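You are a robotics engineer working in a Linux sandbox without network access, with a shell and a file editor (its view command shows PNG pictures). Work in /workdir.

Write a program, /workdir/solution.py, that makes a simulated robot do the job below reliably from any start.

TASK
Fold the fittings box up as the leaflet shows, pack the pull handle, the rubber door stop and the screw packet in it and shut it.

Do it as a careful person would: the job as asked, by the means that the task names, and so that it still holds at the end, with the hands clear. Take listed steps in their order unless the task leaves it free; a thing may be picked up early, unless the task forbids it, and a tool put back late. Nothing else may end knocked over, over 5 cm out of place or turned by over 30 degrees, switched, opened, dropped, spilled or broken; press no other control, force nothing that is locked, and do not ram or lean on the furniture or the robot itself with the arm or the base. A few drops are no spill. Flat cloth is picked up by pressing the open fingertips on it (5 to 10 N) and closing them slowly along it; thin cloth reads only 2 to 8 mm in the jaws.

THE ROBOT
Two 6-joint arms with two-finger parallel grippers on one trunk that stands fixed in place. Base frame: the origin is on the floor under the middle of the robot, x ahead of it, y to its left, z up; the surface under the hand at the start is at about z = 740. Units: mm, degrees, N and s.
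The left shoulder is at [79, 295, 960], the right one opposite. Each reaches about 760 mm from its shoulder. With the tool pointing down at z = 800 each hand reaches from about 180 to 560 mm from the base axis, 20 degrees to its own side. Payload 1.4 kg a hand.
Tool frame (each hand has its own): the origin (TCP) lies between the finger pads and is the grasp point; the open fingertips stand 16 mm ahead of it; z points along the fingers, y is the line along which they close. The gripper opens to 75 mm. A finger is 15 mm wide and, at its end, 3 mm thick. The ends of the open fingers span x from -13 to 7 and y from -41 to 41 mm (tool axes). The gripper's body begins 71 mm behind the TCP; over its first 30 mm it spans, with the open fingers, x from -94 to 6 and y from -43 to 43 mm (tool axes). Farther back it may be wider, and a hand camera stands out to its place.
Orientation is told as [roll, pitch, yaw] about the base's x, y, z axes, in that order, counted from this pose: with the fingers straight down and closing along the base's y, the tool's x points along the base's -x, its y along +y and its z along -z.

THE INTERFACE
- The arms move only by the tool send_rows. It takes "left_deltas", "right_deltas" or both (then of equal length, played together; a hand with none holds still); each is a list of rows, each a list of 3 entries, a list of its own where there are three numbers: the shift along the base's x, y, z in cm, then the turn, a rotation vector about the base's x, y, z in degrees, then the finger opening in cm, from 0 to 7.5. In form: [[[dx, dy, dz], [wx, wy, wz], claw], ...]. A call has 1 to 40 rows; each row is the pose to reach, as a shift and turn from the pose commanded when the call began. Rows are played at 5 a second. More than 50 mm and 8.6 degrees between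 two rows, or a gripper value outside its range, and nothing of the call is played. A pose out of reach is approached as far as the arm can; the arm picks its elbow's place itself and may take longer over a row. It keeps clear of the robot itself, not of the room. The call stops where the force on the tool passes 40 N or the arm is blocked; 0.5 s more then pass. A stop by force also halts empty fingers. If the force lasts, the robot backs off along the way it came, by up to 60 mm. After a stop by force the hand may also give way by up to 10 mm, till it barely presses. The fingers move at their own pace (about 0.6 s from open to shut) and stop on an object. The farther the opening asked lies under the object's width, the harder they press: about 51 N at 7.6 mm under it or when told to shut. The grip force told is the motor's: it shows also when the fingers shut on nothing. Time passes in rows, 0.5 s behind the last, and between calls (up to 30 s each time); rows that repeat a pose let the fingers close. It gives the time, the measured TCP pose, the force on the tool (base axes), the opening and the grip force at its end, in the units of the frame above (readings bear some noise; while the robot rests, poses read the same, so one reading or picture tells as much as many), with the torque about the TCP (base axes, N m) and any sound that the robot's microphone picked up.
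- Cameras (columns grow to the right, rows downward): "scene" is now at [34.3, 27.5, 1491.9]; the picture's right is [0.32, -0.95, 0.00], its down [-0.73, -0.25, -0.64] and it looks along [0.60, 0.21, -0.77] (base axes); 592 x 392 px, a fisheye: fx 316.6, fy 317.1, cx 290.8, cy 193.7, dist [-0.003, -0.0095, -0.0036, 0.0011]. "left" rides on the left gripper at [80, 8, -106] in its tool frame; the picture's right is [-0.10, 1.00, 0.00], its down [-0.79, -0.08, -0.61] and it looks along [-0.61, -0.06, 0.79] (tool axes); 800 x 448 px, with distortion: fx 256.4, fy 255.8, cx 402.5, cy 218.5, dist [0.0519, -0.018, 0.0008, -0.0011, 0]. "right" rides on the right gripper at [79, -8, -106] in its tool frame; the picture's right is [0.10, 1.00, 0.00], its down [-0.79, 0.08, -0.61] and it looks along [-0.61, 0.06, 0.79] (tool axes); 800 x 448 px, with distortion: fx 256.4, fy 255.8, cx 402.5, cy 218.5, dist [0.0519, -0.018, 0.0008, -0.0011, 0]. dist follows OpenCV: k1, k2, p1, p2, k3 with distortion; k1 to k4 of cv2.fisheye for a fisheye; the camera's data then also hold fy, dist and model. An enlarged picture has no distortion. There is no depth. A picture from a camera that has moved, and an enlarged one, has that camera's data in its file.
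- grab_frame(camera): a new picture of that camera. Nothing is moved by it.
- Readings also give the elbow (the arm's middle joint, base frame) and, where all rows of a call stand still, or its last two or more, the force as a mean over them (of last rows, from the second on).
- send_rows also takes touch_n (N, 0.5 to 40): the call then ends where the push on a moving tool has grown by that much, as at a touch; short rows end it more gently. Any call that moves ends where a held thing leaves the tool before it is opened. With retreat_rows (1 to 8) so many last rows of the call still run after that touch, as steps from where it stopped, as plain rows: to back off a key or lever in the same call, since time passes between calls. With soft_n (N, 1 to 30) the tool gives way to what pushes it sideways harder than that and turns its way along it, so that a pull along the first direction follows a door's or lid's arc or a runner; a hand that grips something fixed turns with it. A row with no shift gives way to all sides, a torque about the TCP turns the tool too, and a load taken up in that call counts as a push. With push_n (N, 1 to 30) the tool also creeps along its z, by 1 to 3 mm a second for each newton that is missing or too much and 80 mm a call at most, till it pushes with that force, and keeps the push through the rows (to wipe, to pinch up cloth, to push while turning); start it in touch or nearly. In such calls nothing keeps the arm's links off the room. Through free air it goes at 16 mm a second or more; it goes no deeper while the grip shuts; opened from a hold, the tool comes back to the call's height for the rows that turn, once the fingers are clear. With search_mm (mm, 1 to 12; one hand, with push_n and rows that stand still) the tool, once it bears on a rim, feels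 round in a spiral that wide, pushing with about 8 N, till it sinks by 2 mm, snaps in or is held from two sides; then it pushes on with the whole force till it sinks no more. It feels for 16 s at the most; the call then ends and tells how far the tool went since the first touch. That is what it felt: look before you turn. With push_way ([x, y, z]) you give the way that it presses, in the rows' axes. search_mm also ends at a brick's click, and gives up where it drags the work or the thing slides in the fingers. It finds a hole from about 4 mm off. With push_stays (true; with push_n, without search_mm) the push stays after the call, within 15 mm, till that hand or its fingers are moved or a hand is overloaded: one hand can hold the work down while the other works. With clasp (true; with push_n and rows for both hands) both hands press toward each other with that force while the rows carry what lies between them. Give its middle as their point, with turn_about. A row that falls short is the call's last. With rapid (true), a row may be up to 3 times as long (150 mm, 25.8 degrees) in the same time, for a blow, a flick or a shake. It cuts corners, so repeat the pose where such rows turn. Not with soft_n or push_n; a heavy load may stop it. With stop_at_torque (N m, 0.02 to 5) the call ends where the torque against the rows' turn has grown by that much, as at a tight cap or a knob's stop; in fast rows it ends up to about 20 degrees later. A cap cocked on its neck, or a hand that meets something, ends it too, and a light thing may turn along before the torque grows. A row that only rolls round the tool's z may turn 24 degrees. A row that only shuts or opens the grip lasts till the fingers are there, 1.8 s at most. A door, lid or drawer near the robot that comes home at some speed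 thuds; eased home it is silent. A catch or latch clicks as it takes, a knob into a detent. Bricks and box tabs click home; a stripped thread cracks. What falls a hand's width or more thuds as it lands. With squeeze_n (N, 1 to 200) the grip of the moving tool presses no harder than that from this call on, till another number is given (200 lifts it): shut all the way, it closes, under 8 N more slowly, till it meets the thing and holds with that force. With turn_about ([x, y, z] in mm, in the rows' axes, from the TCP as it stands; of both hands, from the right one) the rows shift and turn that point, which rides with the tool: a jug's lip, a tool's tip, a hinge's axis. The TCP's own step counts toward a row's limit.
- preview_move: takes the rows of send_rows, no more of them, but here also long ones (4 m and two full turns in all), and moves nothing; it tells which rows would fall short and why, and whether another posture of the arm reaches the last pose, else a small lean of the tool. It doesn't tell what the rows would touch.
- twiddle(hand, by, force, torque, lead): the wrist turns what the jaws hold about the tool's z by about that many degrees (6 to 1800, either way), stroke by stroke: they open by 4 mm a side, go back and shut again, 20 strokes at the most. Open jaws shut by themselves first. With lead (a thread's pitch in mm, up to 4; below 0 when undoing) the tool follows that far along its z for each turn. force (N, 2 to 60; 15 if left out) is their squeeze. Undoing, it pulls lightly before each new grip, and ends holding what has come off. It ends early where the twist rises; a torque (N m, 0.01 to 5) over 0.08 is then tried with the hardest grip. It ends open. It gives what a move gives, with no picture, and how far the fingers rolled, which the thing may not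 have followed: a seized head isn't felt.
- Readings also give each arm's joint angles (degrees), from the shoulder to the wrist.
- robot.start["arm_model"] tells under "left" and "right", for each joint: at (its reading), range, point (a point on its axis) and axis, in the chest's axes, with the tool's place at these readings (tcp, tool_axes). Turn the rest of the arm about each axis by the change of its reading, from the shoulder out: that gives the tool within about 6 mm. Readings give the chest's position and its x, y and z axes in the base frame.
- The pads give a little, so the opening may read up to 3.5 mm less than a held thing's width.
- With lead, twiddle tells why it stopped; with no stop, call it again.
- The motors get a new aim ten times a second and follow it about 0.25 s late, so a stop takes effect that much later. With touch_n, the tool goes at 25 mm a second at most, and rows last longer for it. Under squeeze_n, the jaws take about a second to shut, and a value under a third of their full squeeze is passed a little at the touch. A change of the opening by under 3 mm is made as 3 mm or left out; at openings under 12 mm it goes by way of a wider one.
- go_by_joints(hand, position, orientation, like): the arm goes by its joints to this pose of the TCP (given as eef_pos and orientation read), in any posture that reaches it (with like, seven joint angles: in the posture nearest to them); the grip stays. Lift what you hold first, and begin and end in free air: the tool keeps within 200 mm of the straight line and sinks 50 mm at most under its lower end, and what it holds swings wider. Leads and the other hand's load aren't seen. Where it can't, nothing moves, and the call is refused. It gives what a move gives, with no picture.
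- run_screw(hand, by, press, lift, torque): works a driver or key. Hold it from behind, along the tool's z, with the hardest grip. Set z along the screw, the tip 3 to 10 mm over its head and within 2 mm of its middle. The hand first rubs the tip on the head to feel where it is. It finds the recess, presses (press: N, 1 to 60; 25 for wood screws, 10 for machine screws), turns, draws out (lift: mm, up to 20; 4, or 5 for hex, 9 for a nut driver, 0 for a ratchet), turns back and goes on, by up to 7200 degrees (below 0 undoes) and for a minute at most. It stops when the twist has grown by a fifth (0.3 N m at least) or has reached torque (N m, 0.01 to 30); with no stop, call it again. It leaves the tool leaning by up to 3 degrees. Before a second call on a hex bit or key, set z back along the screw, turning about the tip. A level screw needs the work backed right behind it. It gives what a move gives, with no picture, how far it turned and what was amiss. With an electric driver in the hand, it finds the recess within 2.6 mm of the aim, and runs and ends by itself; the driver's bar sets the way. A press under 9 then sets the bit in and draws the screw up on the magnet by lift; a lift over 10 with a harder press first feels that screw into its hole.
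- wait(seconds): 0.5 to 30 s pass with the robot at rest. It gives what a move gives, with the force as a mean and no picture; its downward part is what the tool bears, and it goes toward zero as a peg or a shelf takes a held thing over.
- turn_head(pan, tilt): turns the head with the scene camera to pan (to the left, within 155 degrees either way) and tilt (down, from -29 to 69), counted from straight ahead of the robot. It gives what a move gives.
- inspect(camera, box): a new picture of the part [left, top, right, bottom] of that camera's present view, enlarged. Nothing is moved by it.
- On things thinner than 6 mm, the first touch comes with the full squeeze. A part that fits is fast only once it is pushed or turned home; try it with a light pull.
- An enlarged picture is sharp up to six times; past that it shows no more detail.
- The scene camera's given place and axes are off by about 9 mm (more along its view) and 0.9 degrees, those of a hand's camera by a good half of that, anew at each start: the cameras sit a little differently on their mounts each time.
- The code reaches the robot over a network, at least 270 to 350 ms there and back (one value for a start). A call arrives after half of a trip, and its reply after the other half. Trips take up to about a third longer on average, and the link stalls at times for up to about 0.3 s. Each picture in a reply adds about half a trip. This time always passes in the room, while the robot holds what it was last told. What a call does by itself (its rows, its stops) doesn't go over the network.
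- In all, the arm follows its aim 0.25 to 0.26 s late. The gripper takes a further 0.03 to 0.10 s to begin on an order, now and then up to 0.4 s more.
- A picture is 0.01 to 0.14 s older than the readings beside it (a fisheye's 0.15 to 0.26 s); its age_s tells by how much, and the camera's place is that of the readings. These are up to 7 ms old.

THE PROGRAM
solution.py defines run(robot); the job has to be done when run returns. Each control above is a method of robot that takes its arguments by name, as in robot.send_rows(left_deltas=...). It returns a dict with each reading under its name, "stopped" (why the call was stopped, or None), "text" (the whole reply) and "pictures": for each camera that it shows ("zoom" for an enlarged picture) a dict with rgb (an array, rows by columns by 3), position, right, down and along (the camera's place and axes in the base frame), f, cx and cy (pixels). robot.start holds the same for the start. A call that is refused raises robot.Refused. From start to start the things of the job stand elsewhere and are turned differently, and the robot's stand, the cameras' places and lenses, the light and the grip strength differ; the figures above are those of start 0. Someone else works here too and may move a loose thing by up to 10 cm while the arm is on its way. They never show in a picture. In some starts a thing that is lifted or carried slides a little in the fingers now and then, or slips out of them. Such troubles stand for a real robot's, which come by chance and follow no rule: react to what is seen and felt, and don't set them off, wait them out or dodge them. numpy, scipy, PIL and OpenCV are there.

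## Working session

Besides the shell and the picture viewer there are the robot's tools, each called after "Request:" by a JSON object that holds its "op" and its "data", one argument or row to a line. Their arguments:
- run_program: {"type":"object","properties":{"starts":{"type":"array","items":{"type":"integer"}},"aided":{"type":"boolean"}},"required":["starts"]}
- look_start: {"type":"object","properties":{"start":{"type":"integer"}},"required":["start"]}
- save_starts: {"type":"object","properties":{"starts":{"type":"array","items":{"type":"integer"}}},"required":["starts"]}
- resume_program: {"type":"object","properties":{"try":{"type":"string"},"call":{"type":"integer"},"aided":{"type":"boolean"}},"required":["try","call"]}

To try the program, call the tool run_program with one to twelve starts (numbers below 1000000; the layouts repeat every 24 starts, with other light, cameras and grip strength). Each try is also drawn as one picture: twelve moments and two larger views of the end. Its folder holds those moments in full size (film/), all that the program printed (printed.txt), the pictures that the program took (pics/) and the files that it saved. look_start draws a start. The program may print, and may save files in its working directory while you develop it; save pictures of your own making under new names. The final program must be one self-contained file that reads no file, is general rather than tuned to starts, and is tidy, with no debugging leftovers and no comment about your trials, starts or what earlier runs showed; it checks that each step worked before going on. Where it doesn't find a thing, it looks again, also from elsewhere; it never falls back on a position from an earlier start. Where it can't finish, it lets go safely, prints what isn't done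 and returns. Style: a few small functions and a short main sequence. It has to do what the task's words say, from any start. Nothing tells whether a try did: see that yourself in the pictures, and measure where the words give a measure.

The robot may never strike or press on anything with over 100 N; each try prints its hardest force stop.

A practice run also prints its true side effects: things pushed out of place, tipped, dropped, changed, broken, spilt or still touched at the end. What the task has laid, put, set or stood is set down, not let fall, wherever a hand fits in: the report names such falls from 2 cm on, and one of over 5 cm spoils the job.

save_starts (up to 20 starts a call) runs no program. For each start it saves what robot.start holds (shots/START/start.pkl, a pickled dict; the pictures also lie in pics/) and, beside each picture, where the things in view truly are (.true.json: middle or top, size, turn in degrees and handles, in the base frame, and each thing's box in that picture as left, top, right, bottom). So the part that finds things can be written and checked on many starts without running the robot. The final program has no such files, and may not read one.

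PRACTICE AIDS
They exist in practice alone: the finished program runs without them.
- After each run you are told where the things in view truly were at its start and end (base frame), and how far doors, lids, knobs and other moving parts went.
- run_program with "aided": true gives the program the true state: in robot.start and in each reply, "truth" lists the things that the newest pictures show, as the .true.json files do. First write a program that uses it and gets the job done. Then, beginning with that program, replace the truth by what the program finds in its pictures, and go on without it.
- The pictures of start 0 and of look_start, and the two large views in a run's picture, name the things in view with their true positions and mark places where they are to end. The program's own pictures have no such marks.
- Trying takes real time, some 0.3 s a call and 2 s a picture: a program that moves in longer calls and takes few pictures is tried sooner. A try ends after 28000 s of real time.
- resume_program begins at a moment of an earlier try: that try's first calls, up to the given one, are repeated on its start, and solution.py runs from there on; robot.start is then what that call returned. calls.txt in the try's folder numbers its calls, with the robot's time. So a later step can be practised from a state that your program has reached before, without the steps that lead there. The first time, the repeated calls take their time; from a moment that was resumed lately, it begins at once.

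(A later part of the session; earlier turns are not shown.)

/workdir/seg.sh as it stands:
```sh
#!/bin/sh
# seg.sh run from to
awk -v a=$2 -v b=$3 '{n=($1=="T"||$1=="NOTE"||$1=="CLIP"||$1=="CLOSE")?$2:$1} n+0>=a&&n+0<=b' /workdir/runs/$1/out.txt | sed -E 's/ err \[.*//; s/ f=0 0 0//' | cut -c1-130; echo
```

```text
truly, at the start (base frame, mm): fittings box middle [398.0, -134.0, 741.0], turned -16.0 degrees; pull handle middle [604.0, 216.0, 750.0], turned 54.0 degrees; fittings box inside top [398.0, -132.0, 743.0], turned -16.0 degrees; rubber door stop middle [358.0, 370.0, 750.0], turned -144.0 degrees; screw packet middle [543.0, -359.0, 750.0], turned -170.0 degrees; electric cross screwdriver middle [534.0, 470.0, 899.0], turned -90.0 degrees; hanger screw middle [420.0, 503.0, 762.0], turned 0.0 degrees; hanger screw middle [420.0, 478.0, 762.0], turned 0.0 degrees; hanger screw middle [420.0, 528.0, 762.0], turned 0.0 degrees; hanger screw middle [420.0, 453.0, 762.0], turned 0.0 degrees; screw block middle [420.0, 490.0, 750.0], turned -90.0 degrees; way bar (green end pushed in: it drives in; red: o middle [529.0, 470.0, 848.0], slid to 5.0 (shut -5.0, open 5.0); hub cap middle [350.0, 605.0, 745.0], turned 0.0 degrees; fittings box left side middle [276.0, -99.0, 741.0], turned to 0.0 degrees (shut 90.0, open 0.0); electric cross screwdriver shaft middle [535.0, 470.0, 795.0], turned to -0.0 degrees (shut 0.0, open 360.0); fittings box left front ear middle [249.0, -198.0, 741.0], turned to -0.0 degrees (shut 90.0, open 0.0)
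truly, at the end (base frame, mm): fittings box middle [407.0, -95.0, 741.0], turned -1.0 degrees; rubber door stop middle [348.0, -102.0, 753.0], turned -146.0 degrees; hanger screw middle [420.0, 478.0, 762.0], turned 0.0 degrees; hanger screw middle [420.0, 453.0, 762.0], turned 0.0 degrees; hanger screw middle [420.0, 503.0, 762.0], turned 0.0 degrees; hanger screw middle [420.0, 528.0, 762.0], turned 0.0 degrees; hub cap middle [350.0, 605.0, 745.0], turned 0.0 degrees; screw block middle [420.0, 490.0, 750.0], turned -90.0 degrees; electric cross screwdriver middle [534.0, 470.0, 899.0], turned -90.0 degrees; electric cross screwdriver shaft middle [535.0, 470.0, 795.0], turned to -0.0 degrees (shut 0.0, open 360.0); tool block middle [535.0, 470.0, 775.0], turned -90.0 degrees; fittings box wall top middle [406.0, -168.0, 791.0], turned to 88.4 degrees (shut 90.0, open 0.0); fittings box front wall middle [405.0, -171.0, 766.0], turned to 89.4 degrees (shut 90.0, open 0.0); fittings box inner wall middle [406.0, -164.0, 767.0], turned to 90.7 degrees (shut 90.0, open 0.0); fittings box lid flap middle [406.0, -160.0, 764.0], turned to 85.9 degrees (shut 90.0, open 0.0); nylon wheel middle [350.0, 805.0, 745.0], turned -90.0 degrees
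truly, parts that move: way bar (green end pushed in: it drives in; red: o slides from -5 (shut) to 5 (open) mm: 5 at the start, 5 to 5 on the way, 5 at the end; fittings box left side turns from 90 (shut) to 0 (open) degrees: 0 at the start, 0 to 139.1 on the way, 89.6 at the end; electric cross screwdriver shaft turns from 0 (shut) to 360 (open) degrees: -0 at the start, -0 to -0 on the way, -0 at the end; fittings box left front ear turns from 90 (shut) to 0 (open) degrees: -0 at the start, -9.3 to 137.9 on the way, 89.6 at the end; fittings box inner wall turns from 90 (shut) to 0 (open) degrees: -0 at the start, -0 to 108.5 on the way, 90.7 at the end; fittings box wall top turns from 90 (shut) to 0 (open) degrees: -0 at the start, -0.2 to 97.6 on the way, 88.4 at the end; fittings box front wall turns from 90 (shut) to 0 (open) degrees: -0 at the start, -0.1 to 91.2 on the way, 89.4 at the end; fittings box left lid wing turns from 90 (shut) to 0 (open) degrees: 0 at the start, 0 to 170.3 on the way, 88.7 at the end

start 294: the program ran to its end; ended at 1033 s after 377 calls; force stops 0; side effects: none; picture: runs/113_start294/film.png
truly, at the start (base frame, mm): fittings box middle [443.0, -149.0, 741.0], turned -4.0 degrees; pull handle middle [544.0, 216.0, 750.0], turned -77.0 degrees; fittings box inside top [443.0, -147.0, 743.0], turned -4.0 degrees; rubber door stop middle [256.0, 159.0, 750.0], turned -69.0 degrees; screw packet middle [472.0, -443.0, 750.0], turned -23.0 degrees; fittings box left front ear middle [310.0, -242.0, 741.0], turned to -0.0 degrees (shut 90.0, open 0.0); fittings box left side middle [317.0, -140.0, 741.0], turned to 0.0 degrees (shut 90.0, open 0.0); fittings box left lid wing middle [342.0, 59.0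, 741.0], turned to 0.0 degrees (shut 90.0, open 0.0); fittings box left back ear middle [325.0, -40.0, 741.0], turned to 0.0 degrees (shut 90.0, open 0.0); fittings box front wall middle [436.0, -250.0, 741.0], turned to -0.0 degrees (shut 90.0, open 0.0); fittings box wall top middle [434.0, -278.0, 741.0], turned to -0.0 degrees (shut 90.0, open 0.0); fittings box inner wall middle [432.0, -305.0, 741.0], turned to -0.0 degrees (shut 90.0, open 0.0); fittings box lid middle [457.0, 48.0, 741.0], turned to 0.0 degrees (shut 90.0, open 0.0); fittings box back wall middle [450.0, -48.0, 741.0], turned to -0.0 degrees (shut 90.0, open 0.0); fittings box lid flap middle [464.0, 139.0, 741.0], turned to 0.0 degrees (shut 90.0, open 0.0); fittings box right front ear middle [562.0, -260.0, 741.0], turned to -0.0 degrees (shut 90.0, open 0.0)
truly, at the end (base frame, mm): fittings box middle [395.0, -127.0, 741.0], turned -3.0 degrees; rubber door stop middle [330.0, -132.0, 753.0], turned -11.0 degrees; electric cross screwdriver middle [484.0, 420.0, 899.0], turned -90.0 degrees; screw block middle [370.0, 440.0, 750.0], turned -90.0 degrees; nylon wheel middle [300.0, 680.0, 745.0], turned -90.0 degrees; tool block middle [485.0, 420.0, 775.0], turned -90.0 degrees; fittings box wall top middle [391.0, -200.0, 791.0], turned to 87.7 degrees (shut 90.0, open 0.0); nylon wheel middle [300.0, 755.0, 745.0], turned -90.0 degrees; fittings box front wall middle [391.0, -204.0, 766.0], turned to 89.4 degrees (shut 90.0, open 0.0); fittings box inner wall middle [391.0, -197.0, 767.0], turned to 91.4 degrees (shut 90.0, open 0.0); fittings box lid flap middle [392.0, -193.0, 765.0], turned to 86.6 degrees (shut 90.0, open 0.0); fittings box left side middle [293.0, -122.0,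 766.0], turned to 89.5 degrees (shut 90.0, open 0.0); fittings box left lid wing middle [298.0, -118.0, 769.0], turned to 89.8 degrees (shut 90.0, open 0.0)
truly, parts that move: fittings box left front ear turns from 90 (shut) to 0 (open) degrees: -0 at the start, -9.5 to 141 on the way, 89.6 at the end; fittings box left side turns from 90 (shut) to 0 (open) degrees: 0 at the start, 0 to 139.3 on the way, 89.5 at the end; fittings box left lid wing turns from 90 (shut) to 0 (open) degrees: 0 at the start, 0 to 170.4 on the way, 89.8 at the end; fittings box left back ear turns from 90 (shut) to 0 (open) degrees: 0 at the start, -9.5 to 164.3 on the way, 90.1 at the end; fittings box front wall turns from 90 (shut) to 0 (open) degrees: -0 at the start, -0.1 to 90.5 on the way, 89.4 at the end; fittings box wall top turns from 90 (shut) to 0 (open) degrees: -0 at the start, -0.1 to 87.8 on the way, 87.7 at the end; fittings box inner wall turns from 90 (shut) to 0 (open) degrees: -0 at the start, -0.1 to 110.7 on the way, 91.4 at the end; fittings box lid turns from 90 (shut) to 0 (open) degrees: 0 at the start, -0.2 to 93.4 on the way, 93.4 at the end

start 295: the program ran to its end; ended at 1005 s after 359 calls; force stops 0; side effects: none; picture: runs/113_start295/film.png
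truly, at the start (base frame, mm): fittings box middle [442.0, -135.0, 741.0], turned 19.0 degrees; pull handle middle [642.0, 202.0, 750.0], turned 2.0 degrees; fittings box inside top [441.0, -134.0, 743.0], turned 19.0 degrees; rubber door stop middle [462.0, 342.0, 750.0], turned -117.0 degrees; screw packet middle [674.0, -352.0, 750.0], turned -164.0 degrees; fittings box left side middle [322.0, -176.0, 741.0], turned to 0.0 degrees (shut 90.0, open 0.0); fittings box lid flap middle [348.0, 138.0, 741.0], turned to 0.0 degrees (shut 90.0, open 0.0); fittings box lid middle [378.0, 51.0, 741.0], turned to -0.0 degrees (shut 90.0, open 0.0); fittings box left lid wing middle [267.0, 16.0, 741.0], turned to 0.0 degrees (shut 90.0, open 0.0); fittings box left back ear middle [290.0, -81.0, 741.0], turned to 0.0 degrees (shut 90.0, open 0.0); fittings box left front ear middle [356.0, -273.0, 741.0], turned to -0.0 degrees (shut 90.0, open 0.0); fittings box front wall middle [475.0, -231.0, 741.0], turned to -0.0 degrees (shut 90.0, open 0.0); fittings box back wall middle [409.0, -40.0, 741.0], turned to -0.0 degrees (shut 90.0, open 0.0); fittings box wall top middle [484.0, -258.0, 741.0], turned to -0.0 degrees (shut 90.0, open 0.0); fittings box right lid wing middle [486.0, 92.0, 741.0], turned to 0.0 degrees (shut 90.0, open 0.0); fittings box inner wall middle [493.0, -283.0, 741.0], turned to -0.0 degrees (shut 90.0, open 0.0)
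truly, at the end (base frame, mm): fittings box middle [396.0, -93.0, 741.0], turned 1.0 degrees; rubber door stop middle [338.0, -105.0, 753.0], turned -117.0 degrees; hanger screw middle [470.0, 478.0, 762.0], turned 0.0 degrees; hanger screw middle [470.0, 453.0, 762.0], turned 0.0 degrees; hanger screw middle [470.0, 503.0, 762.0], turned 0.0 degrees; hanger screw middle [470.0, 528.0, 762.0], turned 0.0 degrees; screw block middle [470.0, 490.0, 750.0], turned -90.0 degrees; electric cross screwdriver middle [584.0, 470.0, 899.0], turned -90.0 degrees; way bar (green end pushed in: it drives in; red: o middle [579.0, 470.0, 848.0], slid to 5.0 (shut -5.0, open 5.0); nylon wheel middle [400.0, 730.0, 745.0], turned -90.0 degrees; fittings box wall top middle [398.0, -167.0, 791.0], turned to 89.1 degrees (shut 90.0, open 0.0); electric cross screwdriver shaft middle [585.0, 470.0, 795.0], turned to -0.0 degrees (shut 0.0, open 360.0); fittings box front wall middle [398.0, -170.0, 766.0], turned to 89.4 degrees (shut 90.0, open 0.0); fittings box inner wall middle [398.0, -163.0, 767.0], turned to 90.1 degrees (shut 90.0, open 0.0); fittings box lid flap middle [398.0, -159.0, 764.0], turned to 86.3 degrees (shut 90.0, open 0.0); tool block middle [585.0, 470.0, 775.0], turned -90.0 degrees
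truly, parts that move: fittings box left side turns from 90 (shut) to 0 (open) degrees: 0 at the start, 0 to 138.6 on the way, 89.6 at the end; fittings box lid flap turns from 90 (shut) to 0 (open) degrees: 0 at the start, 0 to 108.4 on the way, 86.3 at the end; fittings box lid turns from 90 (shut) to 0 (open) degrees: -0 at the start, -0.1 to 93.7 on the way, 93.7 at the end; fittings box left lid wing turns from 90 (shut) to 0 (open) degrees: 0 at the start, 0 to 169.1 on the way, 89.4 at the end; fittings box left back ear turns from 90 (shut) to 0 (open) degrees: 0 at the start, -8.4 to 162.5 on the way, 89.5 at the end; fittings box left front ear turns from 90 (shut) to 0 (open) degrees: -0 at the start, -8.4 to 139.4 on the way, 89.6 at the end; fittings box front wall turns from 90 (shut) to 0 (open) degrees: -0 at the start, -0.1 to 90.5 on the way, 89.4 at the end; fittings box back wall turns from 90 (shut) to 0 (open) degrees: -0 at the start, -0 to 90.5 on the way, 89.1 at the end

start 296: the program ran to its end; ended at 997 s after 351 calls; force stops 0; side effects: none; picture: runs/113_start296/film.png
truly, at the start (base frame, mm): fittings box middle [398.0, -134.0, 741.0], turned -16.0 degrees; pull handle middle [604.0, 216.0, 750.0], turned 54.0 degrees; fittings box inside top [398.0, -132.0, 743.0], turned -16.0 degrees; rubber door stop middle [358.0, 370.0, 750.0], turned -144.0 degrees; screw packet middle [543.0, -359.0, 750.0], turned -170.0 degrees; fittings box left side middle [276.0, -99.0, 741.0], turned to 0.0 degrees (shut 90.0, open 0.0); fittings box left front ear middle [249.0, -198.0, 741.0], turned to -0.0 degrees (shut 90.0, open 0.0); fittings box front wall middle [370.0, -231.0, 741.0], turned to -0.0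 degrees (shut 90.0, open 0.0); fittings box left back ear middle [303.0, -3.0, 741.0], turned to 0.0 degrees (shut 90.0, open 0.0); fittings box wall top middle [363.0, -258.0, 741.0], turned to -0.0 degrees (shut 90.0, open 0.0); fittings box back wall middle [425.0, -36.0, 741.0], turned to -0.0 degrees (shut 90.0, open 0.0); fittings box inner wall middle [355.0, -284.0, 741.0], turned to -0.0 degrees (shut 90.0, open 0.0); fittings box left lid wing middle [340.0, 91.0, 741.0], turned to 0.0 degrees (shut 90.0, open 0.0); fittings box right side middle [519.0, -168.0, 741.0], turned to 0.0 degrees (shut 90.0, open 0.0); fittings box right front ear middle [491.0, -266.0, 741.0], turned to -0.0 degrees (shut 90.0, open 0.0); fittings box lid middle [451.0, 56.0, 741.0], turned to 0.0 degrees (shut 90.0, open 0.0)
truly, at the end (base frame, mm): fittings box middle [409.0, -97.0, 741.0], turned -1.0 degrees; rubber door stop middle [359.0, -105.0, 753.0], turned -144.0 degrees; hanger screw middle [420.0, 478.0, 762.0], turned 0.0 degrees; hanger screw middle [420.0, 453.0, 762.0], turned 0.0 degrees; hanger screw middle [420.0, 503.0, 762.0], turned 0.0 degrees; hanger screw middle [420.0, 528.0, 762.0], turned 0.0 degrees; screw block middle [420.0, 490.0, 750.0], turned -90.0 degrees; electric cross screwdriver middle [534.0, 470.0, 899.0], turned -90.0 degrees; way bar (green end pushed in: it drives in; red: o middle [529.0, 470.0, 848.0], slid to 5.0 (shut -5.0, open 5.0); tool block middle [535.0, 470.0, 775.0], turned -90.0 degrees; fittings box wall top middle [408.0, -170.0, 791.0], turned to 87.9 degrees (shut 90.0, open 0.0); fittings box front wall middle [408.0, -174.0, 766.0], turned to 89.4 degrees (shut 90.0, open 0.0); fittings box inner wall middle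 [408.0, -167.0, 767.0], turned to 91.3 degrees (shut 90.0, open 0.0); fittings box lid flap middle [408.0, -162.0, 764.0], turned to 84.6 degrees (shut 90.0, open 0.0); nylon wheel middle [350.0, 805.0, 745.0], turned -90.0 degrees
truly, parts that move: fittings box left side turns from 90 (shut) to 0 (open) degrees: 0 at the start, 0 to 138.4 on the way, 89.7 at the end; fittings box left front ear turns from 90 (shut) to 0 (open) degrees: -0 at the start, -7.3 to 138.4 on the way, 89.6 at the end; fittings box front wall turns from 90 (shut) to 0 (open) degrees: -0 at the start, -0.1 to 90.6 on the way, 89.4 at the end; fittings box left back ear turns from 90 (shut) to 0 (open) degrees: 0 at the start, -7.3 to 164.2 on the way, 89.6 at the end; fittings box wall top turns from 90 (shut) to 0 (open) degrees: -0 at the start, -0.4 to 90.2 on the way, 87.9 at the end; fittings box back wall turns from 90 (shut) to 0 (open) degrees: -0 at the start, -0 to 90.5 on the way, 87.6 at the end; fittings box inner wall turns from 90 (shut) to 0 (open) degrees: -0 at the start, -0.1 to 110.5 on the way, 91.3 at the end; fittings box left lid wing turns from 90 (shut) to 0 (open) degrees: 0 at the start, 0 to 172 on the way, 88.7 at the end

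start 297: the program ran to its end; ended at 1004 s after 363 calls; force stops 0; side effects: none; picture: runs/113_start297/film.png
truly, at the start (base frame, mm): fittings box middle [441.0, -26.0, 741.0], turned 14.0 degrees; pull handle middle [314.0, 316.0, 750.0], turned 60.0 degrees; fittings box inside top [440.0, -24.0, 743.0], turned 14.0 degrees; rubber door stop middle [454.0, 457.0, 750.0], turned -16.0 degrees; screw packet middle [500.0, -251.0, 750.0], turned 124.0 degrees; fittings box left side middle [318.0, -57.0, 741.0], turned to 0.0 degrees (shut 90.0, open 0.0); fittings box left front ear middle [344.0, -156.0, 741.0], turned to -0.0 degrees (shut 90.0, open 0.0); fittings box left back ear middle [294.0, 41.0, 741.0], turned to 0.0 degrees (shut 90.0, open 0.0); fittings box front wall middle [466.0, -124.0, 741.0], turned to -0.0 degrees (shut 90.0, open 0.0); fittings box lid flap middle [370.0, 254.0, 741.0], turned to 0.0 degrees (shut 90.0, open 0.0); fittings box wall top middle [472.0, -151.0, 741.0], turned to -0.0 degrees (shut 90.0, open 0.0); fittings box inner wall middle [479.0, -178.0, 741.0], turned to -0.0 degrees (shut 90.0, open 0.0); fittings box left lid wing middle [279.0, 140.0, 741.0], turned to 0.0 degrees (shut 90.0, open 0.0); fittings box lid middle [392.0, 165.0, 741.0], turned to 0.0 degrees (shut 90.0, open 0.0); fittings box back wall middle [416.0, 72.0, 741.0], turned to -0.0 degrees (shut 90.0, open 0.0); fittings box right lid wing middle [503.0, 197.0, 741.0], turned to 0.0 degrees (shut 90.0, open 0.0)
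truly, at the end (base frame, mm): fittings box middle [388.0, -81.0, 741.0], turned 2.0 degrees; rubber door stop middle [328.0, -93.0, 753.0], turned 1.0 degrees; hanger screw middle [420.0, 553.0, 762.0], turned 0.0 degrees; hanger screw middle [420.0, 578.0, 762.0], turned 0.0 degrees; hanger screw middle [420.0, 603.0, 762.0], turned 0.0 degrees; screw block middle [420.0, 590.0, 750.0], turned -90.0 degrees; electric cross screwdriver middle [534.0, 570.0, 899.0], turned -90.0 degrees; hanger screw middle [420.0, 628.0, 762.0], turned 0.0 degrees; way bar (green end pushed in: it drives in; red: o middle [529.0, 570.0, 848.0], slid to 5.0 (shut -5.0, open 5.0); electric cross screwdriver shaft middle [535.0, 570.0, 795.0], turned to -0.0 degrees (shut 0.0, open 360.0); tool block middle [535.0, 570.0, 775.0], turned -90.0 degrees; fittings box wall top middle [390.0, -154.0, 791.0], turned to 87.8 degrees (shut 90.0, open 0.0); fittings box front wall middle [390.0, -158.0, 766.0], turned to 89.4 degrees (shut 90.0, open 0.0); fittings box inner wall middle [390.0, -151.0, 767.0], turned to 91.4 degrees (shut 90.0, open 0.0); fittings box lid flap middle [390.0, -146.0, 765.0], turned to 85.5 degrees (shut 90.0, open 0.0)
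truly, parts that move: fittings box left side turns from 90 (shut) to 0 (open) degrees: 0 at the start, 0 to 136.2 on the way, 89.6 at the end; fittings box left front ear turns from 90 (shut) to 0 (open) degrees: -0 at the start, -3.2 to 140.6 on the way, 89.6 at the end; fittings box left back ear turns from 90 (shut) to 0 (open) degrees: 0 at the start, -3.2 to 164 on the way, 89.5 at the end; fittings box front wall turns from 90 (shut) to 0 (open) degrees: -0 at the start, -0.1 to 90.6 on the way, 89.4 at the end; fittings box lid flap turns from 90 (shut) to 0 (open) degrees: 0 at the start, 0 to 107.7 on the way, 85.5 at the end; fittings box wall top turns from 90 (shut) to 0 (open) degrees: -0 at the start, -0 to 87.9 on the way, 87.8 at the end; fittings box inner wall turns from 90 (shut) to 0 (open) degrees: -0 at the start, -0 to 108.8 on the way, 91.4 at the end; fittings box left lid wing turns from 90 (shut) to 0 (open) degrees: 0 at the start, 0 to 168.9 on the way, 87.9 at the end

start 298: the program ran to its end; ended at 1113 s after 383 calls; force stops 0; side effects: none; picture: runs/113_start298/film.png
truly, at the start (base frame, mm): fittings box middle [383.0, -77.0, 741.0], turned -162.0 degrees; pull handle middle [435.0, 369.0, 750.0], turned -20.0 degrees; fittings box inside top [384.0, -78.0, 743.0], turned -162.0 degrees; rubber door stop middle [229.0, 414.0, 750.0], turned 108.0 degrees; screw packet middle [755.0, -298.0, 750.0], turned 87.0 degrees; fittings box inner wall middle [336.0, 73.0, 741.0], turned to -0.0 degrees (shut 90.0, open 0.0); fittings box right side middle [263.0, -115.0, 741.0], turned to 0.0 degrees (shut 90.0, open 0.0); fittings box wall top middle [344.0, 46.0, 741.0], turned to -0.0 degrees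 (shut 90.0, open 0.0); fittings box right front ear middle [232.0, -17.0, 741.0], turned to -0.0 degrees (shut 90.0, open 0.0); fittings box front wall middle [352.0, 20.0, 741.0], turned to -0.0 degrees (shut 90.0, open 0.0); fittings box left front ear middle [472.0, 59.0, 741.0], turned to -0.0 degrees (shut 90.0, open 0.0); fittings box right back ear middle [294.0, -211.0, 741.0], turned to 0.0 degrees (shut 90.0, open 0.0); fittings box back wall middle [414.0, -173.0, 741.0], turned to -0.0 degrees (shut 90.0, open 0.0); fittings box right lid wing middle [334.0, -303.0, 741.0], turned to 0.0 degrees (shut 90.0, open 0.0); electric cross screwdriver middle [484.0, 520.0, 899.0], turned -90.0 degrees; fittings box left side middle [503.0, -38.0, 741.0], turned to 0.0 degrees (shut 90.0, open 0.0)
truly, at the end (base frame, mm): fittings box middle [406.0, 81.0, 741.0], turned -177.0 degrees; fittings box inside top [406.0, 79.0, 743.0], turned -177.0 degrees; electric cross screwdriver middle [484.0, 520.0, 899.0], turned -90.0 degrees; screw block middle [370.0, 540.0, 750.0], turned -90.0 degrees; hub cap middle [300.0, 655.0, 745.0], turned 0.0 degrees; electric cross screwdriver shaft middle [485.0, 520.0, 795.0], turned to -0.0 degrees (shut 0.0, open 360.0); tool block middle [485.0, 520.0, 775.0], turned -90.0 degrees; nylon wheel middle [300.0, 780.0, 745.0], turned -90.0 degrees; fittings box wall top middle [402.0, 154.0, 791.0], turned to 88.1 degrees (shut 90.0, open 0.0); fittings box front wall middle [402.0, 157.0, 766.0], turned to 89.4 degrees (shut 90.0, open 0.0); fittings box inner wall middle [403.0, 150.0, 767.0], turned to 91.1 degrees (shut 90.0, open 0.0); fittings box lid flap middle [403.0, 146.0, 764.0], turned to 84.7 degrees (shut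 90.0, open 0.0)
truly, parts that move: fittings box inner wall turns from 90 (shut) to 0 (open) degrees: -0 at the start, -0 to 105.8 on the way, 91.1 at the end; fittings box right side turns from 90 (shut) to 0 (open) degrees: 0 at the start, 0 to 138.2 on the way, 89.7 at the end; fittings box wall top turns from 90 (shut) to 0 (open) degrees: -0 at the start, -0.2 to 96.2 on the way, 88.1 at the end; fittings box right front ear turns from 90 (shut) to 0 (open) degrees: -0 at the start, -6.9 to 137.7 on the way, 89.6 at the end; fittings box front wall turns from 90 (shut) to 0 (open) degrees: -0 at the start, -0.1 to 91.5 on the way, 89.4 at the end; fittings box left front ear turns from 90 (shut) to 0 (open) degrees: -0 at the start, -0.7 to 139.7 on the way, 89.6 at the end; fittings box right back ear turns from 90 (shut) to 0 (open) degrees: 0 at the start, -6.8 to 164.5 on the way, 90.7 at the end; fittings box back wall turns from 90 (shut) to 0 (open) degrees: -0 at the start, -0 to 90.5 on the way, 87.6 at the end

start 299: the program ran to its end; ended at 1098 s after 391 calls; force stops 0; side effects: none; picture: runs/113_start299/film.png
truly, at the start (base frame, mm): fittings box middle [296.0, 37.0, 741.0], turned 13.0 degrees; pull handle middle [593.0, 356.0, 750.0], turned -10.0 degrees; fittings box inside top [296.0, 38.0, 743.0], turned 13.0 degrees; rubber door stop middle [417.0, 352.0, 750.0], turned -99.0 degrees; screw packet middle [410.0, -292.0, 750.0], turned 19.0 degrees; fittings box front wall middle [319.0, -62.0, 741.0], turned to -0.0 degrees (shut 90.0, open 0.0); fittings box wall top middle [326.0, -89.0, 741.0], turned to -0.0 degrees (shut 90.0, open 0.0); fittings box left front ear middle [197.0, -92.0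, 741.0], turned to -0.0 degrees (shut 90.0, open 0.0); fittings box inner wall middle [332.0, -116.0, 741.0], turned to -0.0 degrees (shut 90.0, open 0.0); fittings box left side middle [173.0, 8.0, 741.0], turned to 0.0 degrees (shut 90.0, open 0.0); fittings box right lid wing middle [363.0, 258.0, 741.0], turned to 0.0 degrees (shut 90.0, open 0.0); fittings box lid middle [251.0, 229.0, 741.0], turned to 0.0 degrees (shut 90.0, open 0.0); fittings box lid flap middle [230.0, 318.0, 741.0], turned to 0.0 degrees (shut 90.0, open 0.0); fittings box back wall middle [273.0, 135.0, 741.0], turned to -0.0 degrees (shut 90.0, open 0.0); fittings box right back ear middle [396.0, 164.0, 741.0], turned to 0.0 degrees (shut 90.0, open 0.0); electric cross screwdriver middle [434.0, 520.0, 899.0], turned -90.0 degrees
truly, at the end (base frame, mm): fittings box middle [396.0, -84.0, 741.0], turned -1.0 degrees; rubber door stop middle [335.0, -91.0, 753.0], turned -116.0 degrees; electric cross screwdriver middle [434.0, 520.0, 899.0], turned -90.0 degrees; hanger screw middle [320.0, 503.0, 762.0], turned 0.0 degrees; hanger screw middle [320.0, 528.0, 762.0], turned 0.0 degrees; way bar (green end pushed in: it drives in; red: o middle [429.0, 520.0, 848.0], slid to 5.0 (shut -5.0, open 5.0); screw block middle [320.0, 540.0, 750.0], turned -90.0 degrees; electric cross screwdriver shaft middle [435.0, 520.0, 795.0], turned to -0.0 degrees (shut 0.0, open 360.0); hub cap middle [250.0, 655.0, 745.0], turned 0.0 degrees; tool block middle [435.0, 520.0, 775.0], turned -90.0 degrees; fittings box wall top middle [395.0, -157.0, 791.0], turned to 88.0 degrees (shut 90.0, open 0.0); fittings box front wall middle [395.0, -161.0, 766.0], turned to 89.4 degrees (shut 90.0, open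 0.0); fittings box inner wall middle [395.0, -154.0, 767.0], turned to 91.2 degrees (shut 90.0, open 0.0); fittings box lid flap middle [395.0, -150.0, 764.0], turned to 87.8 degrees (shut 90.0, open 0.0)
truly, parts that move: fittings box front wall turns from 90 (shut) to 0 (open) degrees: -0 at the start, -0.1 to 90.5 on the way, 89.4 at the end; fittings box wall top turns from 90 (shut) to 0 (open) degrees: -0 at the start, -0 to 97.4 on the way, 88 at the end; fittings box left front ear turns from 90 (shut) to 0 (open) degrees: -0 at the start, -9.4 to 140.7 on the way, 89.6 at the end; fittings box inner wall turns from 90 (shut) to 0 (open) degrees: -0 at the start, -0 to 108.9 on the way, 91.2 at the end; fittings box left side turns from 90 (shut) to 0 (open) degrees: 0 at the start, 0 to 139.3 on the way, 89.5 at the end; fittings box right lid wing turns from 90 (shut) to 0 (open) degrees: 0 at the start, 0 to 172 on the way, 88.9 at the end; fittings box lid turns from 90 (shut) to 0 (open) degrees: 0 at the start, -1 to 92.4 on the way, 92.4 at the end; fittings box lid flap turns from 90 (shut) to 0 (open) degrees: 0 at the start, 0 to 115 on the way, 87.8 at the end

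start 300: the program ran to its end; ended at 1020 s after 359 calls; force stops 0; side effects: none; picture: runs/113_start300/film.png
truly, at the start (base frame, mm): fittings box middle [447.0, -42.0, 741.0], turned 2.0 degrees; pull handle middle [635.0, 328.0, 750.0], turned 116.0 degrees; fittings box inside top [447.0, -41.0, 743.0], turned 2.0 degrees; rubber door stop middle [421.0, 350.0, 750.0], turned -3.0 degrees; screw packet middle [433.0, -299.0, 750.0], turned 149.0 degrees; fittings box left front ear middle [325.0, -149.0, 741.0], turned to -0.0 degrees (shut 90.0, open 0.0); fittings box left side middle [321.0, -47.0, 741.0], turned to 0.0 degrees (shut 90.0, open 0.0); fittings box front wall middle [451.0, -144.0, 741.0], turned to -0.0 degrees (shut 90.0, open 0.0); fittings box wall top middle [452.0, -171.0, 741.0], turned to -0.0 degrees (shut 90.0, open 0.0); fittings box inner wall middle [453.0, -199.0, 741.0], turned to -0.0 degrees (shut 90.0, open 0.0); fittings box left back ear middle [317.0, 54.0, 741.0], turned to 0.0 degrees (shut 90.0, open 0.0); hanger screw middle [420.0, 503.0, 762.0], turned 0.0 degrees; hanger screw middle [420.0, 528.0, 762.0], turned 0.0 degrees; hanger screw middle [420.0, 553.0, 762.0], turned 0.0 degrees; fittings box back wall middle [443.0, 59.0, 741.0], turned to -0.0 degrees (shut 90.0, open 0.0); hanger screw middle [420.0, 578.0, 762.0], turned 0.0 degrees
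truly, at the end (base frame, mm): fittings box middle [401.0, -96.0, 741.0], turned -1.0 degrees; rubber door stop middle [343.0, -103.0, 753.0], turned -18.0 degrees; hanger screw middle [420.0, 503.0, 762.0], turned 0.0 degrees; hanger screw middle [420.0, 528.0, 762.0], turned 0.0 degrees; hanger screw middle [420.0, 553.0, 762.0], turned 0.0 degrees; electric cross screwdriver middle [534.0, 520.0, 899.0], turned -90.0 degrees; hanger screw middle [420.0, 578.0, 762.0], turned 0.0 degrees; screw block middle [420.0, 540.0, 750.0], turned -90.0 degrees; way bar (green end pushed in: it drives in; red: o middle [529.0, 520.0, 848.0], slid to 5.0 (shut -5.0, open 5.0); tool block middle [535.0, 520.0, 775.0], turned -90.0 degrees; fittings box wall top middle [400.0, -169.0, 791.0], turned to 88.9 degrees (shut 90.0, open 0.0); fittings box front wall middle [400.0, -173.0, 766.0], turned to 89.4 degrees (shut 90.0, open 0.0); nylon wheel middle [350.0, 780.0, 745.0], turned -90.0 degrees; fittings box inner wall middle [400.0, -165.0, 767.0], turned to 90.3 degrees (shut 90.0, open 0.0); fittings box lid flap middle [400.0, -161.0, 764.0], turned to 85.3 degrees (shut 90.0, open 0.0)
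truly, parts that move: fittings box left front ear turns from 90 (shut) to 0 (open) degrees: -0 at the start, -6.5 to 138.5 on the way, 89.6 at the end; fittings box left side turns from 90 (shut) to 0 (open) degrees: 0 at the start, 0 to 137.7 on the way, 89.6 at the end; fittings box front wall turns from 90 (shut) to 0 (open) degrees: -0 at the start, -0.1 to 91.2 on the way, 89.4 at the end; fittings box wall top turns from 90 (shut) to 0 (open) degrees: -0 at the start, -0.1 to 93.3 on the way, 88.9 at the end; fittings box inner wall turns from 90 (shut) to 0 (open) degrees: -0 at the start, -0 to 103.7 on the way, 90.3 at the end; fittings box left back ear turns from 90 (shut) to 0 (open) degrees: 0 at the start, -6.5 to 163.2 on the way, 91.2 at the end; fittings box back wall turns from 90 (shut) to 0 (open) degrees: -0 at the start, -0 to 90.5 on the way, 89.5 at the end; way bar (green end pushed in: it drives in; red: o slides from -5 (shut) to 5 (open) mm: 5 at the start, 5 to 5 on the way, 5 at the end

start 301: the program ran to its end; ended at 992 s after 351 calls; force stops 0; side effects: none; picture: runs/113_start301/film.png
truly, at the start (base frame, mm): fittings box middle [411.0, -31.0, 741.0], turned 157.0 degrees; pull handle middle [513.0, 295.0, 750.0], turned 158.0 degrees; fittings box inside top [410.0, -32.0, 743.0], turned 157.0 degrees; rubber door stop middle [498.0, 194.0, 750.0], turned 140.0 degrees; screw packet middle [404.0, -429.0, 750.0], turned 107.0 degrees; fittings box lid middle [333.0, -212.0, 741.0], turned to 0.0 degrees (shut 90.0, open 0.0); fittings box back wall middle [371.0, -124.0, 741.0], turned to -0.0 degrees (shut 90.0, open 0.0); fittings box left lid wing middle [439.0, -261.0, 741.0], turned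 to 0.0 degrees (shut 90.0, open 0.0); fittings box lid flap middle [297.0, -296.0, 741.0], turned to 0.0 degrees (shut 90.0, open 0.0); fittings box right lid wing middle [226.0, -170.0, 741.0], turned to 0.0 degrees (shut 90.0, open 0.0); fittings box left back ear middle [487.0, -173.0, 741.0], turned to 0.0 degrees (shut 90.0, open 0.0); electric cross screwdriver middle [484.0, 420.0, 899.0], turned -90.0 degrees; fittings box right back ear middle [255.0, -74.0, 741.0], turned to 0.0 degrees (shut 90.0, open 0.0); hanger screw middle [370.0, 478.0, 762.0], turned 0.0 degrees; hanger screw middle [370.0, 453.0, 762.0], turned 0.0 degrees; hanger screw middle [370.0, 428.0, 762.0], turned 0.0 degrees
truly, at the end (base frame, mm): fittings box middle [401.0, 71.0, 741.0], turned -179.0 degrees; fittings box inside top [401.0, 69.0, 743.0], turned -179.0 degrees; hanger screw middle [370.0, 478.0, 762.0], turned 0.0 degrees; hanger screw middle [370.0, 453.0, 762.0], turned 0.0 degrees; hanger screw middle [370.0, 428.0, 762.0], turned 0.0 degrees; electric cross screwdriver middle [484.0, 420.0, 899.0], turned -90.0 degrees; hanger screw middle [370.0, 403.0, 762.0], turned 0.0 degrees; screw block middle [370.0, 440.0, 750.0], turned -90.0 degrees; way bar (green end pushed in: it drives in; red: o middle [479.0, 420.0, 848.0], slid to 5.0 (shut -5.0, open 5.0); nylon wheel middle [300.0, 680.0, 745.0], turned -90.0 degrees; electric cross screwdriver shaft middle [485.0, 420.0, 795.0], turned to -0.0 degrees (shut 0.0, open 360.0); tool block middle [485.0, 420.0, 775.0], turned -90.0 degrees; nylon wheel middle [300.0, 755.0, 745.0], turned -90.0 degrees; fittings box right front ear middle [328.0, 143.0, 766.0], turned to 89.6 degrees (shut 90.0, open 0.0);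 fittings box wall top middle [400.0, 144.0, 791.0], turned to 87.3 degrees (shut 90.0, open 0.0); fittings box front wall middle [400.0, 147.0, 766.0], turned to 89.4 degrees (shut 90.0, open 0.0)
truly, parts that move: fittings box lid turns from 90 (shut) to 0 (open) degrees: 0 at the start, -0.2 to 94.7 on the way, 94.7 at the end; fittings box back wall turns from 90 (shut) to 0 (open) degrees: -0 at the start, -0 to 90.5 on the way, 87.6 at the end; fittings box left lid wing turns from 90 (shut) to 0 (open) degrees: 0 at the start, 0 to 172 on the way, 89.5 at the end; fittings box lid flap turns from 90 (shut) to 0 (open) degrees: 0 at the start, 0 to 107.2 on the way, 84.9 at the end; fittings box right lid wing turns from 90 (shut) to 0 (open) degrees: 0 at the start, 0 to 170.4 on the way, 90.9 at the end; fittings box left back ear turns from 90 (shut) to 0 (open) degrees: 0 at the start, -1.9 to 164 on the way, 89.6 at the end; fittings box right back ear turns from 90 (shut) to 0 (open) degrees: 0 at the start, -7.2 to 164.1 on the way, 89.6 at the end; way bar (green end pushed in: it drives in; red: o slides from -5 (shut) to 5 (open) mm: 5 at the start, 5 to 5 on the way, 5 at the end
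```

```bash
cd /workdir && for d in runs/113_*; do echo "== $d $(grep -hE '^(FAILED|GAVE|LOOKFAIL|CLOSE|CLIP|DRIVER)' $d/out.txt | tr '\n' ';' | cut -c1-400) $(grep CHECKPOINT $d/out.txt | tail -1) $(tail -2 $d/printed.txt)"; grep -h '^PICK' $d/out.txt | tr '\n' ';'; echo; grep -h '^NOTE' $d/out.txt | cut -c1-160 | tr '\n' ';'; echo; done; mkdir -p dev/src_g && cp src/*.py dev/src_g/
```

```text
== runs/113_start294 DRIVER 1 send_rows [484, 420, 899, -90, 0];CLOSE 193 8;CLOSE 360 21; CHECKPOINT shut 376 t=1019 
PICK 37 pull c17 p0 g16;PICK 56 rubb c1 p12 g35;PICK 300 pull c0 p12 g16;PICK 317 rubb c0 p12 g36;PICK 334 scre c17 p12 g39;
NOTE 199 ['heard: click, click'];
== runs/113_start295 DRIVER 1 send_rows [584, 470, 899, -90, 0];CLOSE 342 20; CHECKPOINT shut 358 t=991 
PICK 37 pull c25 p36 g16;PICK 265 pull c5 p12 g16;PICK 282 rubb c0 p12 g36;PICK 299 scre c35 p36 g39;PICK 316 scre c16 p12 g39;
NOTE 176 ['heard: click, click'];
== runs/113_start296 DRIVER 1 send_rows [534, 470, 899, -90, 0];CLOSE 334 14;CLOSE 336 17; CHECKPOINT shut 350 t=983 
PICK 37 pull c23 p28 g16;PICK 274 pull c0 p12 g16;PICK 291 rubb c1 p12 g35;PICK 308 scre c13 p12 g40;
NOTE 177 ['heard: click, click'];
== runs/113_start297 DRIVER 1 send_rows [534, 570, 899, -90, 0]; CHECKPOINT shut 362 t=990 
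PICK 37 scre c3 p12 g40;PICK 286 pull c17 p0 g16;PICK 303 rubb c22 p12 g37;PICK 320 scre c0 p12 g39;
NOTE 174 ['heard: click, click'];
== runs/113_start298 DRIVER 1 send_rows [484, 520, 899, -90, 0];CLIP 285 left [  8.9  14.8 154.   16.1 -43.6 -96.7];CLOSE 366 21; CHECKPOINT shut 382 t=1099 
PICK 268 pull c2 p12 g16;PICK 288 rubb c96 p43 g36;PICK 305 rubb c0 p12 g35;PICK 323 scre c87 p50 g59;PICK 340 scre c16 p0 g39;
NOTE 156 ['heard: click, click'];NOTE 284 ["left hand out of reach, approached as far as the arm can: row 3 (row 3: the arm would meet the robot's body; short by 7.0 mm and 0.0 degrees)"];NOTE 285 ["left hand out of reach, approached as far as the arm can: row 1 (row 1: the arm would meet the robot's body; short by 4.0 mm and 1.0 degrees)"];
== runs/113_start299 DRIVER 1 send_rows [434, 520, 899, -90, 0];CLOSE 362 22; CHECKPOINT shut 390 t=1084 
PICK 37 scre c4 p12 g39;PICK 302 pull c59 p20 g16;PICK 319 rubb c0 p12 g35;PICK 336 scre c8 p12 g39;
NOTE 183 ['heard: click, click'];
== runs/113_start300 DRIVER 1 send_rows [534, 520, 899, -90, 0];CLOSE 342 6;CLOSE 344 19; CHECKPOINT shut 358 t=1006 
PICK 37 scre c21 p12 g39;PICK 282 pull c50 p12 g16;PICK 299 rubb c0 p12 g36;PICK 316 scre c11 p12 g39;
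NOTE 176 ['heard: click, click'];
== runs/113_start301 DRIVER 1 send_rows [484, 420, 899, -90, 0];CLIP 79 left [-29.6  60.1  74.7  87.1  28.4  65.6];CLOSE 334 20; CHECKPOINT shut 350 t=978 
PICK 37 rubb c0 p12 g36;PICK 274 pull c29 p12 g16;PICK 291 rubb c0 p12 g35;PICK 308 scre c22 p12 g39;
NOTE 171 ['heard: click, click'];
== runs/113_start312 DRIVER 1 send_rows [484, 520, 899, -90, 0];CLOSE 331 16; CHECKPOINT shut 347 t=956 
PICK 35 pull None;PICK 48 scre c64 p43 g59;PICK 271 pull c3 p12 g16;PICK 288 rubb c8 p20 g35;PICK 305 scre c11 p12 g39;
NOTE 183 ['heard: click, click'];
== runs/113_start314 DRIVER 1 send_rows [434, 570, 899, -90, 0];CLOSE 188 2;CLOSE 375 13;CLOSE 377 24; CHECKPOINT shut 391 t=1099 
PICK 37 scre c17 p12 g39;PICK 315 pull c4 p12 g16;PICK 332 rubb c0 p12 g35;PICK 349 scre c9 p12 g39;
NOTE 189 ['stopped in row 5 (left hand): the held thing left the tool; the commanded pose is now the measured one'];NOTE 195 ['heard: click, click'];
== runs/113_start319 DRIVER 1 send_rows [584, 470, 899, -90, 0];CLOSE 367 12; CHECKPOINT shut 383 t=1079 
PICK 37 pull c24 p36 g16;PICK 276 pull None;PICK 290 pull c15 p12 g16;PICK 307 rubb c0 p12 g35;PICK 324 scre c35 p36 g39;PICK 341 scre c16 p12 g39;
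NOTE 182 ['heard: click, click'];
== runs/113_start320 DRIVER 1 send_rows [534, 470, 899, -90, 0];CLOSE 338 20; CHECKPOINT shut 354 t=989 
PICK 37 pull c19 p28 g16;PICK 278 pull c0 p12 g16;PICK 295 rubb c1 p12 g35;PICK 312 scre c13 p12 g39;
NOTE 176 ['heard: click, click'];
```

```bash
cd /workdir && ./seg.sh 113_start314 176 198 | cut -c1-170; echo; ./seg.sh 113_start294 184 203 | cut -c1-170; echo; ./seg.sh 113_start300 330 358 | cut -c1-170
```

```text
176 l at=-18 -110 35 o=180 10 -5 d=1 -2 2 F=-3 -1 0 g=3
177 l at=-18 -103 112 o=180 10 -5 d=0 -1 0 F=0 1 3 g=36
178 l at=0 -205 115 o=180 0 0 d=-2 0 -1 F=5 -1 -1 g=36
   T 179 top=41 inner=10 | saw front=44 top=35(41) inner=15(10) fit 0.99
180 l at=-10 -130 64 o=180 0 0 d=0 3 -1 F=0 0 -3 g=66
181 l at=-10 -57 41 o=180 0 0 d=1 5 6 f=0 -2 -8 F=1 -3 -13 g=66
182 l at=-10 -43 61 o=180 0 0 d=1 -3 -1 f=0 0 -2 F=-1 1 0 g=66
183 l at=-10 -49 31 o=180 0 0 d=-1 1 -9 f=0 -2 -9 F=0 -4 -4 g=66
184 l at=-10 -56 22 o=180 0 0 d=-2 -4 -9 f=0 -5 -4 F=0 -4 -2 g=66
185 l at=-10 -71 22 o=180 0 0 d=0 6 -7 f=0 -4 -2 F=0 -7 1 g=9
186 l at=-10 -73 17 o=180 0 0 d=-1 -7 -1 F=5 5 -1 g=8
187 l at=-10 -73 17 o=180 0 -14 d=-2 -13 -3 f=0 -8 -8 F=1 0 -8 g=16
CLOSE 188 2
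188 r at=-28 15 3 o=180 0 -42 d=-3 4 -7 f=0 0 -22 F=3 -5 -25 g=0
NOTE 189 ['stopped in row 5 (left hand): the held thing left the tool; the commanded pose is now the measured one']
190 l at=-12 -83 33 o=180 0 0 d=0 2 -3 F=-1 0 6 g=12
191 l at=-12 -83 33 o=180 0 0 d=0 0 -1 F=-1 0 3 g=8
192 l at=-12 -84 33 o=180 0 -14 d=-1 -1 -1 f=0 -3 -5 F=4 1 -7 g=12
193 l at=-13 -81 33 o=180 0 0 d=2 -1 0 F=-4 -2 2 g=15
194 l at=-13 -81 33 o=180 0 0 d=0 -1 0 F=2 1 -1 g=8
NOTE 195 ['heard: click, click']
195 l at=-13 -82 33 o=180 0 -18 d=-1 -3 0 f=0 -3 -5 F=3 4 -6 g=13
196 l at=-13 -82 33 o=180 0 0 d=1 -1 1 F=-4 -3 2 g=36
198 l at=0 -205 115 o=180 0 0 d=-1 -3 2 F=0 1 2 g=36


   T 184 front=40 top=39 inner=12 | saw front=48(40) top=28(39) inner=12 fit 0.99
185 r at=-10 -132 66 o=180 0 0 d=0 3 1 F=-1 1 -3 g=66
186 r at=-10 -57 41 o=180 0 0 d=1 4 7 f=0 -2 -8 F=0 -3 -14 g=66
187 r at=-10 -43 61 o=180 0 0 d=1 -4 -1 f=0 0 -2 F=-1 2 1 g=66
188 r at=-10 -49 31 o=180 0 0 d=0 1 -5 f=0 -2 -9 F=-1 -3 -6 g=66
189 r at=-10 -56 22 o=180 0 0 d=-2 -5 -9 f=0 -5 -4 F=0 -6 -4 g=66
190 r at=-10 -71 22 o=180 0 0 d=-1 5 -5 f=0 -4 -2 F=0 -5 1 g=8
191 r at=-10 -73 17 o=180 0 0 d=-1 -7 -1 F=6 5 -1 g=8
192 r at=-10 -73 17 o=180 0 -14 d=-3 -12 -2 f=0 -8 -8 F=1 1 -8 g=15
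CLOSE 193 8
193 l at=-28 15 3 o=180 0 -42 d=-2 2 -5 f=0 0 -22 F=4 -3 -24 g=0
194 r at=-12 -83 33 o=180 0 0 d=1 3 -4 F=0 -1 5 g=15
195 r at=-12 -83 33 o=180 0 0 d=1 1 -3 F=-1 -1 9 g=8
196 r at=-12 -83 33 o=180 0 -14 d=-1 -1 -5 f=0 -3 -5 F=3 3 -3 g=12
197 r at=-13 -81 33 o=180 0 0 d=-1 -2 1 F=-1 -1 2 g=16
198 r at=-13 -81 33 o=180 0 0 d=0 0 -1 F=5 2 -1 g=9
NOTE 199 ['heard: click, click']
199 r at=-12 -82 33 o=180 0 -18 d=-3 -1 -1 f=0 -3 -5 F=2 5 -7 g=13
200 r at=-12 -82 33 o=180 0 0 d=-1 -2 -1 F=-5 -2 1 g=36
201 r at=0 -205 115 o=180 0 0 d=-1 -2 -1 F=0 -1 2 g=36
   T 202 front=90 top=79 inner=100 fs=89 ffe=90 ns=89 nfe=90 x=396 y=-123 | saw front=90 top=80 inner=100 ns=90 fs=90 nfe=90 ffe=9
203 r at=0 -60 63 o=92 0 48 d=-1 1 0 F=-1 0 -2 g=60


330 l at=-10 7 99 o=180 0 -52 d=-2 -2 -1 f=0 0 -2 F=0 -1 -4 g=0
   T 331 back=90 lid=57 
332 r at=-30 -105 70 o=92 0 40 d=0 0 -1 F=-3 0 2 g=60
333 r at=-10 -22 143 o=180 0 20 d=-1 -1 -1 F=5 2 0 g=74
334 r at=-10 -28 114 o=180 0 15 d=-2 -3 -3 f=0 -1 -1 F=0 -1 -3 g=74
335 l at=-10 100 38 o=180 0 -60 d=-2 1 -1 F=-1 0 -2 g=0
336 l at=-10 80 38 o=180 0 -60 d=0 -2 0 F=3 -2 -3 g=0
   T 337 lid=60 
338 r at=-10 -1 100 o=180 0 -10 d=-1 -2 -1 f=0 0 -2 F=-5 -2 -2 g=74
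338 l at=-10 80 38 o=180 0 -60 d=0 -2 1 f=0 -2 0 F=2 0 -1 g=0
   T 339 x=400 y=-90 
340 r at=-10 14 91 o=180 0 -5 d=-2 -3 -2 f=0 3 -4 F=-5 0 -2 g=74
340 l at=-10 80 38 o=180 0 -60 d=-2 -3 -1 f=0 -6 -1 F=-3 -2 2 g=0
   T 341 back=88 lid=66 flap=78 
CLOSE 342 6
342 r at=-10 20 85 o=180 0 -3 d=-2 4 -3 f=0 7 -5 F=1 5 -4 g=74
342 l at=-10 80 38 o=180 0 -60 d=-2 -3 -1 f=0 -9 -2 F=-3 -5 3 g=0
   T 343 lid=69 flap=111 
CLOSE 344 19
344 r at=-10 13 68 o=180 0 7 d=-3 6 -1 f=0 7 -4 F=-5 3 -2 g=74
344 l at=-10 80 38 o=180 0 -60 d=-2 -3 -1 f=0 -9 -2 F=-1 -5 2 g=0
   T 345 lid=81 
346 r at=-10 -4 69 o=180 0 4 d=0 3 2 f=0 0 -2 F=1 -2 1 g=74
346 l at=-10 80 38 o=180 0 -60 d=-2 0 0 f=0 -1 0 F=1 1 1 g=0
   T 347 back=90 lid=75 flap=97 y=-94 
348 r at=-10 -7 56 o=180 0 -12 d=-1 4 -6 f=0 0 -6 F=5 3 -4 g=74
348 l at=-10 80 38 o=180 0 -60 d=1 -1 2 f=0 -1 0 F=2 0 1 g=0
   T 349 lid=93 flap=87 fbe=92 nbe=91 y=-96 
350 r at=-10 -8 52 o=180 0 -13 d=0 5 -4 f=0 0 -10 F=4 3 -9 g=74
350 l at=-10 80 38 o=180 0 -60 d=-1 0 -1 f=0 -1 0 F=-2 0 0 g=0
   T 351  
352 l at=-10 80 38 o=180 0 -60 d=2 -4 2 f=0 -5 -1 F=-2 0 1 g=0
   T 353  
354 l at=-10 100 40 o=180 0 -60 d=0 1 -1 F=-3 3 3 g=0
355 l at=0 335 115 o=180 0 0 d=1 0 1 F=2 1 2 g=0
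356 r at=0 -205 115 o=180 0 0 d=0 1 0 F=5 -1 0 g=74
   T 358 flap=85 | saw back=90 lid=90(94) flap=88 fit 0.89
```

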